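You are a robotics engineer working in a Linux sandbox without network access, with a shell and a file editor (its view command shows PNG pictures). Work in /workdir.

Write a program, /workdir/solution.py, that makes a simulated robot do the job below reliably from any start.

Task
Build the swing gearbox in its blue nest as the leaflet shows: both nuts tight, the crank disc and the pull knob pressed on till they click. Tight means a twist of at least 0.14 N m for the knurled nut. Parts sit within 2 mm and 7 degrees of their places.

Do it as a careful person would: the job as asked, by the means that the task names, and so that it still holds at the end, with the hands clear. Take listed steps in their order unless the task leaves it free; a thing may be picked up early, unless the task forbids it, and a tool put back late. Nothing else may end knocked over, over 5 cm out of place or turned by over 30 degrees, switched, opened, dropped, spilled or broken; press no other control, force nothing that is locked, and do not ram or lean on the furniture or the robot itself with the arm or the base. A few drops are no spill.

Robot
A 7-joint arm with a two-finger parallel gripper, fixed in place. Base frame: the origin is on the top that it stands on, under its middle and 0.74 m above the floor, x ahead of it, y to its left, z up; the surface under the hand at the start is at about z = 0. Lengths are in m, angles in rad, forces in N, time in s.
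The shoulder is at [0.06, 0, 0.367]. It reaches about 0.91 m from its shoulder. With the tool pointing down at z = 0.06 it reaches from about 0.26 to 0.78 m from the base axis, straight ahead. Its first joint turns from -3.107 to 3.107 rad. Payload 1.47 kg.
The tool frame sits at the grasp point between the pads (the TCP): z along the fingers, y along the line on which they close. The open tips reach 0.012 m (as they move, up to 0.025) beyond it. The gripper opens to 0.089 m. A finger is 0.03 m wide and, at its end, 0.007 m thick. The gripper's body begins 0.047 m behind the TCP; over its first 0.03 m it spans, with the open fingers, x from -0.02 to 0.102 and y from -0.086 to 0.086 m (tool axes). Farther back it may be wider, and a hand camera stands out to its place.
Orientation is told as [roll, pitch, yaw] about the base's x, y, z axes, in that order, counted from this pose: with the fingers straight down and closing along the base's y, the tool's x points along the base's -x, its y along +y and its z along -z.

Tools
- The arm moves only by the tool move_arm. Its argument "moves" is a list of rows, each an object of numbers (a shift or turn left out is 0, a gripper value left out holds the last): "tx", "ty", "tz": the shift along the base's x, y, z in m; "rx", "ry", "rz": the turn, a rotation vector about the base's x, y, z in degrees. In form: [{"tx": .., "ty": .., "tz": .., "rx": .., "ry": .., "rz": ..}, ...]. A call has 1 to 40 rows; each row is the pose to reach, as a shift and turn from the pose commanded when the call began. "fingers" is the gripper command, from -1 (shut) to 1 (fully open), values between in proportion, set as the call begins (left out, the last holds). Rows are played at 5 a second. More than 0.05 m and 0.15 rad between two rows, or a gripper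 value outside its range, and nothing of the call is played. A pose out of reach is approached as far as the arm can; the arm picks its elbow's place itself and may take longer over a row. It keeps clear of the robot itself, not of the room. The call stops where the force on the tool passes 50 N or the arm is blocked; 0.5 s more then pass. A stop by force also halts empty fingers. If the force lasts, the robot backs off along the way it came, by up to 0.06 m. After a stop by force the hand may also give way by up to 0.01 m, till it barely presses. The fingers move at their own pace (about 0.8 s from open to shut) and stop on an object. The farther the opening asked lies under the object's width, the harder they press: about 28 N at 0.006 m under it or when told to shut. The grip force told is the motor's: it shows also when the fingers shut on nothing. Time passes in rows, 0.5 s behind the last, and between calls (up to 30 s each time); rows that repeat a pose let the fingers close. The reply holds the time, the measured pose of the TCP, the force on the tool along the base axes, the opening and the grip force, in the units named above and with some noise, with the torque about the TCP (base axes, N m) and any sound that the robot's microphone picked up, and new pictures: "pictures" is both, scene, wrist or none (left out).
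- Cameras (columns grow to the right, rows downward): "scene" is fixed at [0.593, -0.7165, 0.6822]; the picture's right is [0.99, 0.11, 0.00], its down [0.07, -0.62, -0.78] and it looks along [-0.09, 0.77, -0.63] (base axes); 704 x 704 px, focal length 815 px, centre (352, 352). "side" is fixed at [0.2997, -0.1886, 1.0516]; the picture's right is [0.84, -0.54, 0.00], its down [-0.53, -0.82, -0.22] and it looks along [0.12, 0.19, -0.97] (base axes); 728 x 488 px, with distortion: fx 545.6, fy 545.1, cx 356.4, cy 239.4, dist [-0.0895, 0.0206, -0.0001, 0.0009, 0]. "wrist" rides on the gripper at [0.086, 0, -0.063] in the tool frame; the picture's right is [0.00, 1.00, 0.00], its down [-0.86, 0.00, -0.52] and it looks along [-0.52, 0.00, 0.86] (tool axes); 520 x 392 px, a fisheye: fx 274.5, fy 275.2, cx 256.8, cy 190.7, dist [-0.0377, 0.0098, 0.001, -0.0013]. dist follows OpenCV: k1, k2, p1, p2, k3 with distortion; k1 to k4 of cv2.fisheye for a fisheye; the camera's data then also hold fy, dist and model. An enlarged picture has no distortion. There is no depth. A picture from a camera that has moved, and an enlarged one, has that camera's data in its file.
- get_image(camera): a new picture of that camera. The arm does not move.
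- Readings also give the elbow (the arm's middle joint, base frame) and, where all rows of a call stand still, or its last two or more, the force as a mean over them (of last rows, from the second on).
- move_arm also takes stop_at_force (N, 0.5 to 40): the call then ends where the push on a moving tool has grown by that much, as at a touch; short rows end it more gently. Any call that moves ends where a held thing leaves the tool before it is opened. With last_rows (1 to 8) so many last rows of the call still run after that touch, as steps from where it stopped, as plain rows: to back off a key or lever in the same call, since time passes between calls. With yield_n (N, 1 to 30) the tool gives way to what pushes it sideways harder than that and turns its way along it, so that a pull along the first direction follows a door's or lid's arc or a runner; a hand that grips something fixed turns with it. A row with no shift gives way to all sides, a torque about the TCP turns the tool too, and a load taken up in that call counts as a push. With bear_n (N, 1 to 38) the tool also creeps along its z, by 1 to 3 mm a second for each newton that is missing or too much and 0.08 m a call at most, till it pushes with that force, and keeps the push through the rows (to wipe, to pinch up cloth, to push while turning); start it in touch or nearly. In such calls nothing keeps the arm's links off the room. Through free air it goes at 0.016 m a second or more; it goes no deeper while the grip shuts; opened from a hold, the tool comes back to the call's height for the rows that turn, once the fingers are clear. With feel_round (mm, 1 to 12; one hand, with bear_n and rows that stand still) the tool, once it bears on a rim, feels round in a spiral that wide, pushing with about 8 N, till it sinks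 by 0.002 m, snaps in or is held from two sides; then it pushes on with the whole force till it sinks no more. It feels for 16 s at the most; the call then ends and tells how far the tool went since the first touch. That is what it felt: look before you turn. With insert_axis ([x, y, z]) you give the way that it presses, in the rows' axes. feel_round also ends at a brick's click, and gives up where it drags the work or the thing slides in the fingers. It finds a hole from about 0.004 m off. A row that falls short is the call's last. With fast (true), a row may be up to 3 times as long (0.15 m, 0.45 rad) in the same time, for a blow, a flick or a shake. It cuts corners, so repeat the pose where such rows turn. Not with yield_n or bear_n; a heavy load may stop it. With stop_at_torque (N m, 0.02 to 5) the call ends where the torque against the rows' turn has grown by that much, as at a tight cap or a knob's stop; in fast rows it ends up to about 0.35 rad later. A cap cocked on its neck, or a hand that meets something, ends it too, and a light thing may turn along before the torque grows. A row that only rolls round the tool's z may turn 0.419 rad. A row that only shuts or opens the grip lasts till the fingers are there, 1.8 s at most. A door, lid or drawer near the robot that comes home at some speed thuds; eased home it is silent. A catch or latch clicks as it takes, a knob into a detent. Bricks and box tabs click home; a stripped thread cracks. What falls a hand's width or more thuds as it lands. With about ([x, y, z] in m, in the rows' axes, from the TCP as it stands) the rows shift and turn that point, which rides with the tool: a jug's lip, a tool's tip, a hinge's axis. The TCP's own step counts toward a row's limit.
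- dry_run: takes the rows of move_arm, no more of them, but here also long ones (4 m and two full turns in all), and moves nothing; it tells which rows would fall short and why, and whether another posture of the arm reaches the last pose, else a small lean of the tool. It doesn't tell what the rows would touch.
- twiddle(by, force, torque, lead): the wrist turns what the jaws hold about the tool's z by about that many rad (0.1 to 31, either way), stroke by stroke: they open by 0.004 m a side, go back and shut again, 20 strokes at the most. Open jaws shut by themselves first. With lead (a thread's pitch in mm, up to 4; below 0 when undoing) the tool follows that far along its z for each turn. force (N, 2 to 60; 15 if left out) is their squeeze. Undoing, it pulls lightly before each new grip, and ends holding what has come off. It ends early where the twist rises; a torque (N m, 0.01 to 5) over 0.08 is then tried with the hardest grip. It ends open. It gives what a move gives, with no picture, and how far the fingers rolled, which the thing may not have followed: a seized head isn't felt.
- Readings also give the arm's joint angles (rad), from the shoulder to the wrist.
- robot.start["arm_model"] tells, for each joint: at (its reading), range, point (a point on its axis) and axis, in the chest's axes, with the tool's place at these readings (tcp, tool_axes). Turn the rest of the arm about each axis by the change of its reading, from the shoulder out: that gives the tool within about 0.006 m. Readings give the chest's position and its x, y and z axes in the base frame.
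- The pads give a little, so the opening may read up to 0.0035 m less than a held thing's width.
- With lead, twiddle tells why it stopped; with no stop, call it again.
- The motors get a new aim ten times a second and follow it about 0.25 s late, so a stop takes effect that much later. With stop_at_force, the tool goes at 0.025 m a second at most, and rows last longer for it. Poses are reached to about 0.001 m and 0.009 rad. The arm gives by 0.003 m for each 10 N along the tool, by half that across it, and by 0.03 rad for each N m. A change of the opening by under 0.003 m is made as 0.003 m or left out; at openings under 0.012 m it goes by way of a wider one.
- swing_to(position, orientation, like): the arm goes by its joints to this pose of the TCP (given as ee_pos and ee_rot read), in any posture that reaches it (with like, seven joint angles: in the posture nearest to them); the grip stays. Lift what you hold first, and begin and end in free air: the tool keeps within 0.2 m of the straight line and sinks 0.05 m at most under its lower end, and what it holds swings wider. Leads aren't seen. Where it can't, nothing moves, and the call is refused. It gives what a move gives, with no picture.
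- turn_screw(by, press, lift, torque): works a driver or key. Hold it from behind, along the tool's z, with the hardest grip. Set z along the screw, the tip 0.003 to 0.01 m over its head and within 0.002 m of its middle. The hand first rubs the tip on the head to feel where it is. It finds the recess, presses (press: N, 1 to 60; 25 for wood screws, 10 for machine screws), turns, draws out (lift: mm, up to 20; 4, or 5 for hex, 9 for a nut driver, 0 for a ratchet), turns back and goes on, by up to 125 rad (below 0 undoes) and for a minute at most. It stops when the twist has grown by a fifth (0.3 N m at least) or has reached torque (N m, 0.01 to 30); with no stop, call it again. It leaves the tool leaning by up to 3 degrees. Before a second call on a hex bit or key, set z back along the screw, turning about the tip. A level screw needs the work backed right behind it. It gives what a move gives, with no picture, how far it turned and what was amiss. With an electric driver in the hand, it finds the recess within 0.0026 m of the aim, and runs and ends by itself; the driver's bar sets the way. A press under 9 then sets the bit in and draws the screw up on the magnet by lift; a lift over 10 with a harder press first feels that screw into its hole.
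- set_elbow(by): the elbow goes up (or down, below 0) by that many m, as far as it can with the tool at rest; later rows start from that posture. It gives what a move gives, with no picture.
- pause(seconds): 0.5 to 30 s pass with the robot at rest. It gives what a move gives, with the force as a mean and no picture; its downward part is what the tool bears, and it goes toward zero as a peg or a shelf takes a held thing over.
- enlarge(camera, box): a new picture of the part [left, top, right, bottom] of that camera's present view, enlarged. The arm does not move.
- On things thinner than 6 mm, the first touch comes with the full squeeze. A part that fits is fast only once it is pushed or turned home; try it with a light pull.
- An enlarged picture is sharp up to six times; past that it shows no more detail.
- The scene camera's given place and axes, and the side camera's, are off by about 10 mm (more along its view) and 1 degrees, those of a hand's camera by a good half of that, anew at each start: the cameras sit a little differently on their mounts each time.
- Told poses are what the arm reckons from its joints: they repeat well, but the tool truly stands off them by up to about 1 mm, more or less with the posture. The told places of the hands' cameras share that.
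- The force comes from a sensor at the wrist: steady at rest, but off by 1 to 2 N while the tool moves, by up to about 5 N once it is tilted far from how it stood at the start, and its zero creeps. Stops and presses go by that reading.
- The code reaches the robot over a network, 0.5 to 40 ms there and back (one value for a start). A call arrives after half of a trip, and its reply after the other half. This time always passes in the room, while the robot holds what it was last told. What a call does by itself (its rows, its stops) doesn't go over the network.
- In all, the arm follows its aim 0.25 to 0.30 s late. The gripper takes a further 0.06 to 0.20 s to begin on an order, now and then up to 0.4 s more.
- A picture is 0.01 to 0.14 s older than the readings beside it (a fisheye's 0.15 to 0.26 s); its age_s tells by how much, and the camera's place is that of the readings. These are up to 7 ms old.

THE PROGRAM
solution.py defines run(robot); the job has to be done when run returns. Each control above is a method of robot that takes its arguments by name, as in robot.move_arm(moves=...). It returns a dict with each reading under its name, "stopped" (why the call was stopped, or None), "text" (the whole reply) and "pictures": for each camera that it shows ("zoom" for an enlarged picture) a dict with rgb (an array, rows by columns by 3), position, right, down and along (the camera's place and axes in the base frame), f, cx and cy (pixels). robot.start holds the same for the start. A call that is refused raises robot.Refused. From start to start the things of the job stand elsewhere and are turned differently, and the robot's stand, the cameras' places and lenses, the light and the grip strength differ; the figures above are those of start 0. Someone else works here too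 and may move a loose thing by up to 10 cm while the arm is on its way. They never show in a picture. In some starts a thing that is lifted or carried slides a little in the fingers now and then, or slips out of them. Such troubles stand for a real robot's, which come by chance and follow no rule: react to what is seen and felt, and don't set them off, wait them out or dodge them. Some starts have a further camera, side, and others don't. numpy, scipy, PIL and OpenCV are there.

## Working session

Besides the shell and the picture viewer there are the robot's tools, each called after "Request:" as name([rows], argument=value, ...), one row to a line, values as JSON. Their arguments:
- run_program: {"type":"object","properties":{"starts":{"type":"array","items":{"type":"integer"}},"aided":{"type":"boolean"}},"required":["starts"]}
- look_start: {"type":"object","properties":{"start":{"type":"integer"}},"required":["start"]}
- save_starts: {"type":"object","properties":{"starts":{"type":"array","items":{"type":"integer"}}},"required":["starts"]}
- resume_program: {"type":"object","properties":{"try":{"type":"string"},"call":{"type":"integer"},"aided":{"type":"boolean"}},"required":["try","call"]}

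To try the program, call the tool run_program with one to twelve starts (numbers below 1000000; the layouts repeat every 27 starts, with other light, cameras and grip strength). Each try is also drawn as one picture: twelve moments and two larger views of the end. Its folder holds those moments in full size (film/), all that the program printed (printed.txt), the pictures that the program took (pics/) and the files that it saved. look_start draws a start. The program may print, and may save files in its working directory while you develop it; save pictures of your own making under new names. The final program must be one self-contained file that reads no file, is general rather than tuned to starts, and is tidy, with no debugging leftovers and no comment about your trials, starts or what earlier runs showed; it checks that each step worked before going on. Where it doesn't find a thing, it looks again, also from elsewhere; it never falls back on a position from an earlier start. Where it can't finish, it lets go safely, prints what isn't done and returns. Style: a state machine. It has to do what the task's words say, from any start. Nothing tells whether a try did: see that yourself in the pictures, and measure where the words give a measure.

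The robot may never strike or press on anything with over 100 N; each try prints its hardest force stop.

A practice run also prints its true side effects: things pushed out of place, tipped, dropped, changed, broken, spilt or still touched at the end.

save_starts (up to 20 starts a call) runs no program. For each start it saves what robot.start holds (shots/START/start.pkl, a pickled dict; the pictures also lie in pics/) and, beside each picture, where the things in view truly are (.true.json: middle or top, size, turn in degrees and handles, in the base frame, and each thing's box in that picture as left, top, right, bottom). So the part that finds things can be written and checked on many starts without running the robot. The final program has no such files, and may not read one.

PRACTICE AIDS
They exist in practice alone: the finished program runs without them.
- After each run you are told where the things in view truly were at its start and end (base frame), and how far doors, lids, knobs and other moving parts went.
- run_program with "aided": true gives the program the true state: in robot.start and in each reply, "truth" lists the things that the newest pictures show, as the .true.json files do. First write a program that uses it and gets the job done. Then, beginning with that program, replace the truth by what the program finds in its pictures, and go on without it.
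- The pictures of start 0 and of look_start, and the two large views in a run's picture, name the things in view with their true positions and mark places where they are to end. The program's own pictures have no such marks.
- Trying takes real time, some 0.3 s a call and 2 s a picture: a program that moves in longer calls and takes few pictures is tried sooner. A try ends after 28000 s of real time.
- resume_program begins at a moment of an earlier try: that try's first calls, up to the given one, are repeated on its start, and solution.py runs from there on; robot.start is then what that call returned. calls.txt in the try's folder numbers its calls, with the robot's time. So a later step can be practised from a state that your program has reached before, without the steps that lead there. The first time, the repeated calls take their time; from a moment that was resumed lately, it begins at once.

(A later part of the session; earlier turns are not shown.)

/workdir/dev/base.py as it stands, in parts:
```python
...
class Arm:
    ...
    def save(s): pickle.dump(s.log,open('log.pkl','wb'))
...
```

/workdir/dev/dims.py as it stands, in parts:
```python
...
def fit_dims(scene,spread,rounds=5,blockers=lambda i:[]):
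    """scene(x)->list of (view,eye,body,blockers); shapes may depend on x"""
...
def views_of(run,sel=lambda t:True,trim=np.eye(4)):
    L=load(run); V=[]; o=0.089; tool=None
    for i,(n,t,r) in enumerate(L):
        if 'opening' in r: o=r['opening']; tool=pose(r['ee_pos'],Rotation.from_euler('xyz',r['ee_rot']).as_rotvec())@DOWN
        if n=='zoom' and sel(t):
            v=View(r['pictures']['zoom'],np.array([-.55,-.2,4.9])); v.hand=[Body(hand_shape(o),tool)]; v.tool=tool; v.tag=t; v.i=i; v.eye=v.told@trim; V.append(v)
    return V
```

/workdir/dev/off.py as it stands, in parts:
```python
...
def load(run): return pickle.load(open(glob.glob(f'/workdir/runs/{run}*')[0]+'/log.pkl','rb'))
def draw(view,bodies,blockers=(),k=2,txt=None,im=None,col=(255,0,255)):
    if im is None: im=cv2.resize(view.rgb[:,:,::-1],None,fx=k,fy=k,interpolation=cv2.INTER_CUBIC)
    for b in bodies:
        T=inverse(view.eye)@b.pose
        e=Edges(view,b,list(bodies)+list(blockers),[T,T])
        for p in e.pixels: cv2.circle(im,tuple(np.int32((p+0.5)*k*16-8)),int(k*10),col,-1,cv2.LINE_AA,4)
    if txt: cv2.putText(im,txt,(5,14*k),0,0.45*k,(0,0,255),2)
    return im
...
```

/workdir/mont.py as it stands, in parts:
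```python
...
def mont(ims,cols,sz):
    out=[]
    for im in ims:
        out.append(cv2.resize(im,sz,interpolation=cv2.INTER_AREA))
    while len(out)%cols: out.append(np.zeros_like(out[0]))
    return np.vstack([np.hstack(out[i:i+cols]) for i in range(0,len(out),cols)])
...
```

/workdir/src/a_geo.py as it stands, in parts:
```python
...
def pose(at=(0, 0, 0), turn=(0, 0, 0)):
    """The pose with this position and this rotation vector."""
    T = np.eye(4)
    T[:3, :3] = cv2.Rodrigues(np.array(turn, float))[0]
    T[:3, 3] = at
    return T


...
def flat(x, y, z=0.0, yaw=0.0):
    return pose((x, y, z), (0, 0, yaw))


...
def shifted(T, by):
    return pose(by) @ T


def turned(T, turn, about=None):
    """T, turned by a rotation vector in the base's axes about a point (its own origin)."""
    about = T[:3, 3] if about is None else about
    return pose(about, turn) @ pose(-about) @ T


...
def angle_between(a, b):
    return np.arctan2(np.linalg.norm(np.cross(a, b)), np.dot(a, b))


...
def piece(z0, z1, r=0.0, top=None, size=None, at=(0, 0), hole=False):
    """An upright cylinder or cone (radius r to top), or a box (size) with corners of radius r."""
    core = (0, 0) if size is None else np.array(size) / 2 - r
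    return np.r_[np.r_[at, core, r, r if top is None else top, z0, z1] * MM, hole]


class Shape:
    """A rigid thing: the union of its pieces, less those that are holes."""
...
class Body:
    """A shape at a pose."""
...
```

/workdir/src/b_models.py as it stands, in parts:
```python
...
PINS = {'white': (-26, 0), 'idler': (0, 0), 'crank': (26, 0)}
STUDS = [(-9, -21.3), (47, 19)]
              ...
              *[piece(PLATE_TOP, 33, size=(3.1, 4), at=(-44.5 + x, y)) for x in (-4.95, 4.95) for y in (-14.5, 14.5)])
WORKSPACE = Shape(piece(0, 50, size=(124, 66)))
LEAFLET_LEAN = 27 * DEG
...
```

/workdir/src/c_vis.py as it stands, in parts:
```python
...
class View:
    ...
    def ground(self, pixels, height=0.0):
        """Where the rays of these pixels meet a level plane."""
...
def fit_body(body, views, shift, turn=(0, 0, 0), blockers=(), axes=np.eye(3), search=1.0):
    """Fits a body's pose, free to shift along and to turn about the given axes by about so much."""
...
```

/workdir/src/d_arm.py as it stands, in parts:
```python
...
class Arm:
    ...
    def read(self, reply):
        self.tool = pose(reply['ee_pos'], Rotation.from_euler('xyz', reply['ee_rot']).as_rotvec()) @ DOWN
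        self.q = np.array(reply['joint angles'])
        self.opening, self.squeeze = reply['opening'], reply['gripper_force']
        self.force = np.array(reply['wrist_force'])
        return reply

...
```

View /workdir/view/a.png

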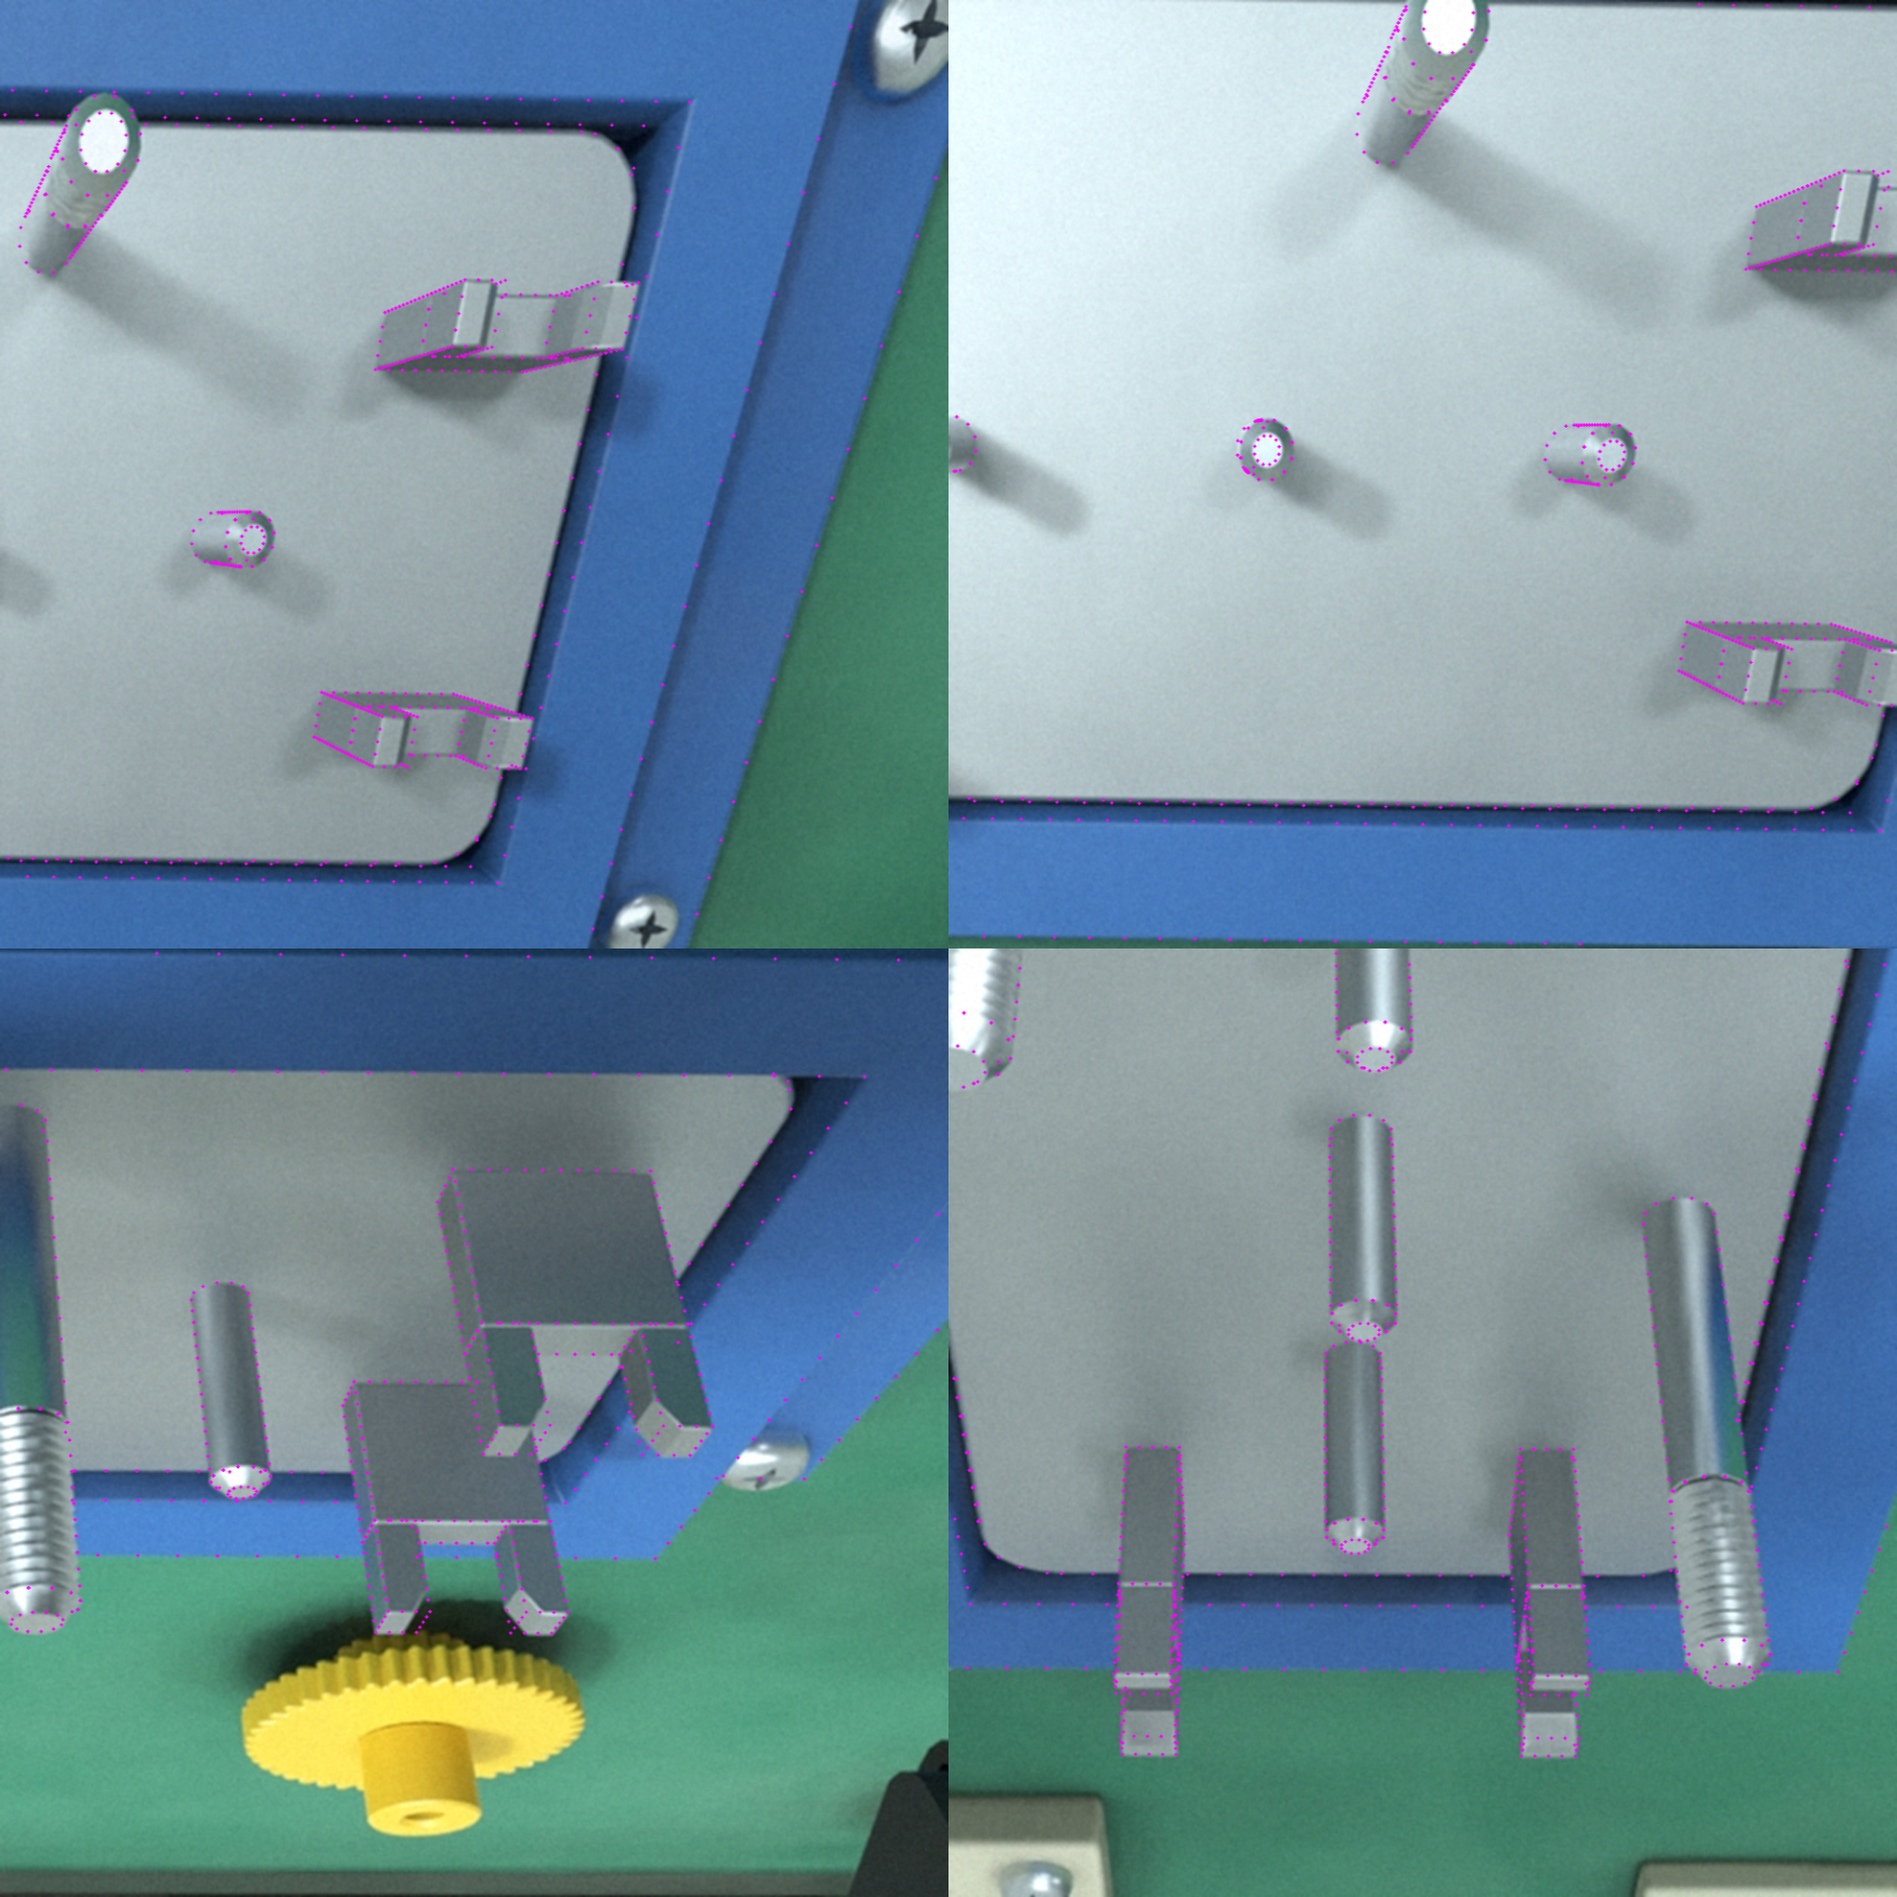

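```bash
cd /workdir; python - <<'EOF'
s=open('src/b_models.py').read()
a=s.index("STUDS = "); b=s.index("WORKSPACE")
s=s[:a]+'''STUDS = [(-9, -21.5), (47, 19)]
CRADLE_X, PLATE_TOP, PIN_TOP, STUD_TOP, COVER_TOP = -44.8, 14, 29.2, 47, 40

NEST = Shape(piece(0, 7.6, size=(171.7, 85.9)), piece(7.6, 15.95, size=(140.6, 82.7)),
             piece(8, 15.95, size=(118.5, 60.4), hole=True))
PLATE = Shape(piece(8, PLATE_TOP, 5.8, size=(115.6, 57.5)),
              *[p for at in PINS.values() for p in (piece(PLATE_TOP, PIN_TOP - 1, 2, at=at),
                                                    piece(PIN_TOP - 1, PIN_TOP, 2, top=1, at=at))],
              *[p for at in STUDS for p in (piece(PLATE_TOP, STUD_TOP - 1, 2.45, at=at),
                                            piece(STUD_TOP - 1, STUD_TOP, 2.45, top=1.45, at=at))],
              *[piece(PLATE_TOP, 25.4, size=(12.8, 4), at=(CRADLE_X, y)) for y in (-14.8, 14.8)],
              *[piece(25.4, 32.4, size=(3, 4), at=(CRADLE_X + x, y)) for x in (-4.9, 4.9) for y in (-14.8, 14.8)])
'''+s[b:]
open('src/b_models.py','w').write(s)
EOF
cat > dev/t_dims2.py <<'EOF'
from dev.dims import *
from functools import lru_cache
def calib(V,P0,tr0=np.eye(4),k=1):
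    def scene(x):
        trim=tr0@pose(x[:3],x[3:6]); N=P0@flat(x[6],x[7],0,x[8])
        return [(v,v.told@trim,Body(s,N)) for v in V for s in (NEST,PLATE)]
    x,s=fit(scene,np.array([5e-3]*3+[0.5*DEG]*3+[3e-3,3e-3,2*DEG])*k,[Body(PLATE,P0),Body(NEST,P0)]); print(x[:3]*1e3,x[3:6]/DEG,x[6:8]*1e3,x[8]/DEG,s)
    return tr0@pose(x[:3],x[3:6]),P0@flat(x[6],x[7],0,x[8])
if __name__=='__main__':
  tr,P0=calib(views_of('007',lambda t:t=='plate')+views_of('005'),flat(0.3356,0.3019,0,0),np.load('dev/trim3.npy'),0.3); np.save('dev/trim3.npy',tr)
  V=views_of('007',trim=tr); L=load('007')
  M={'crank':('crank gear',dict(r=18.6,z1=4.5,r2=6,z2=17.5,r3=4.5,z3=25.5,r4=3,z4=33.3,t=2.2),lambda d:Shape(piece(0,d.z1,d.r),piece(d.z1,d.z2,d.r2),piece(d.z2,d.z3,d.r3),piece(d.z3,d.z4,d.r4),piece(d.z4,d.z4+0.8,d.r4,top=d.t))),
 'idler':('idler gear',dict(r0=7.6,z0=5,r=17.7,z1=10,r2=6,z2=19,h=2.2),lambda d:Shape(piece(0,d.z0,d.r0),piece(d.z0,d.z1,d.r),piece(d.z1,d.z2,d.r2),piece(0,d.z2,d.h,hole=True))),
 'wormgear':('worm gear',dict(r0=8.4,z0=10,r=13.7,z1=18,r3=4.5,z3=26,r4=3,z4=35.2,t=2.2),lambda d:Shape(piece(0,d.z0,d.r0),piece(d.z0,d.z1,d.r),piece(d.z1,d.z3,d.r3),piece(d.z3,d.z4,d.r4),piece(d.z4,d.z4+0.8,d.r4,top=d.t))),
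 'worm':('steel worm',dict(l=21,r=3,l2=12,r2=4.2),lambda d:Shape(piece(-d.l,d.l,d.r),piece(-d.l2,d.l2,d.r2))),
 'nut':('knurled nut',dict(r0=6,z0=3,r=8.5,z1=12,h=2.9),lambda d:Shape(piece(0,d.z0,d.r0),piece(d.z0,d.z1,d.r),piece(0,d.z1,d.h,hole=True))),
 'knob':('pull knob',dict(r0=6,z0=8.5,r=9.5,z1=18,z2=20,t=7.5),lambda d:Shape(piece(0,d.z0,d.r0),piece(d.z0,d.z1,d.r),piece(d.z1,d.z2,d.r,top=d.t))),
 'disc':('crank disc',dict(r=12.5,z1=9,z2=11,t=11),lambda d:Shape(piece(0,d.z1,d.r),piece(d.z1,d.z2,d.r,top=d.t))),
 'cover':('gearbox cover',dict(x=116,y=58,r=6,z=26,lx=-47,lw=12,ll=24,lz=26.8,h=4.8,h2=2.8),lambda d:Shape(piece(0,d.z,d.r,size=(d.x,d.y)),piece(d.z,d.lz,size=(d.lw,d.ll),at=(d.lx,0)),*[piece(23,d.z,d.h,at=(x,0),hole=True) for x in(-26,26)],*[piece(23,d.z,d.h2,at=a,hole=True) for a in STUDS]))}
  ims=[]
  for tag,(name,D,mk) in M.items():
    vs=[v for v in V if v.tag==tag]; K=list(D)
    f=lru_cache(99)(lambda t:mk(type('d',(),dict(zip(K,t)))))
    c=vs[0].ground([260,260],0.01)
    ts=[t for n,_,r in L[max(0,vs[0].i-3):vs[0].i+1] for t in r.get('truth',[]) if t['name']==name]; t=min(ts,key=lambda t:np.linalg.norm(t['centre']-c))
    B=flat(*t['centre'][:2],0,t['yaw']*DEG)
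    if tag=='worm': B=B@pose((0,0,0.0045),(np.pi/2,0,0))
    b,s=fit_body(Body(f(tuple(D.values())),B),vs,[2e-3,2e-3,1e-3],[3*DEG,3*DEG,3*DEG]); B=b.pose
    def scene(x):
        S=f(tuple(np.array(list(D.values()))+x[:len(K)])); y=x[len(K):]
        return [(v,v.told@tr,Body(S,shifted(turned(B,y[3:]),y[:3])),[]) for v in vs]
    import io,contextlib
    with contextlib.redirect_stdout(io.StringIO()): x,sd=fit_dims(scene,[0.5]*len(K)+[5e-4]*3+[1*DEG]*3,5)
    b2=scene(x)[0][2]
    print(tag,'support',round(s,2),t['centre'],b2.pose[:3,3]*1e3,angle_between(b2.pose[:3,2],Z)/DEG,{k:(round(D[k]+a,2),round(s,2)) for k,a,s in zip(K,x,sd)})
    ims+=[draw(v,[b2]) for v in vs]
  cv2.imwrite('view/a.png',mont(ims,4,(500,500)))
EOF
time python -m dev.t_dims2 | sed 's/np.float64//g'
```

```text
[ 0.21  0.34 -1.03] [ 0.   -0.06  0.01] [-0.06 -0.02] -0.21898885733875295 0.6947600156585999
crank support 0.49 [0.356, 0.399, 0.017] [356.07 398.79   0.42] 0.8506277751255504 {'r': ((19.3), (0.02)), 'z1': ((4.75), (0.08)), 'r2': ((5.89), (0.03)), 'z2': ((17.48), (0.09)), 'r3': ((4.44), (0.03)), 'z3': ((25.04), (0.09)), 'r4': ((2.93), (0.03)), 'z4': ((32.92), (0.09)), 't': ((2.42), (0.08))}
idler support 0.47 [0.27, 0.407, 0.01] [270.08 407.2    0.54] 0.19818877658545664 {'r0': ((7.6), (0.5)), 'z0': ((6.2), (0.25)), 'r': ((18.32), (0.02)), 'z1': ((9.62), (0.25)), 'r2': ((5.95), (0.03)), 'z2': ((18.61), (0.25)), 'h': ((2.1), (0.06))}
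wormgear support 0.47 [0.183, 0.457, 0.018] [182.72 457.3    0.72] 0.45785001248233725 {'r0': ((8.32), (0.07)), 'z0': ((11.02), (0.12)), 'r': ((14.29), (0.02)), 'z1': ((17.48), (0.11)), 'r3': ((4.45), (0.03)), 'z3': ((25.02), (0.13)), 'r4': ((3.0), (0.03)), 'z4': ((34.9), (0.12)), 't': ((2.22), (0.09))}
worm support 0.36 [0.105, 0.392, 0.006] [105.01 391.38   4.16] 92.31251053159143 {'l': ((20.97), (0.08)), 'r': ((2.98), (0.06)), 'l2': ((11.93), (0.07)), 'r2': ((3.85), (0.04))}
nut support 0.58 [0.301, 0.22, 0.006] [300.13 220.02   0.24] 1.865006432295816 {'r0': ((5.37), (0.22)), 'z0': ((3.2), (0.2)), 'r': ((8.29), (0.03)), 'z1': ((11.81), (0.19)), 'h': ((2.76), (0.05))}
knob support 0.79 [0.468, 0.274, 0.01] [467.99 274.17   0.54] 0.19893342439104067 {'r0': ((6.01), (0.06)), 'z0': ((9.64), (0.13)), 'r': ((9.49), (0.02)), 'z1': ((17.67), (0.12)), 'z2': ((19.68), (0.12)), 't': ((7.47), (0.04))}
disc support 0.86 [0.513, 0.208, 0.009] [512.73 208.34   0.47] 0.04093249420172021 {'r': ((12.5), (0.02)), 'z1': ((9.27), (0.08)), 'z2': ((10.81), (0.08)), 't': ((10.98), (0.03))}
cover support 0.78 [0.607, 0.417, 0.014] [606.84 417.32   0.28] 0.20408143693300942 {'x': ((115.86), (0.11)), 'y': ((57.98), (0.09)), 'r': ((6.32), (0.23)), 'z': ((25.08), (0.08)), 'lx': ((-46.84), (0.08)), 'lw': ((12.25), (0.12)), 'll': ((23.87), (0.14)), 'lz': ((26.5), (0.12)), 'h': ((4.85), (0.04)), 'h2': ((2.76), (0.05))}
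real	0m4.710s
user	0m6.037s
sys	0m0.525s
```

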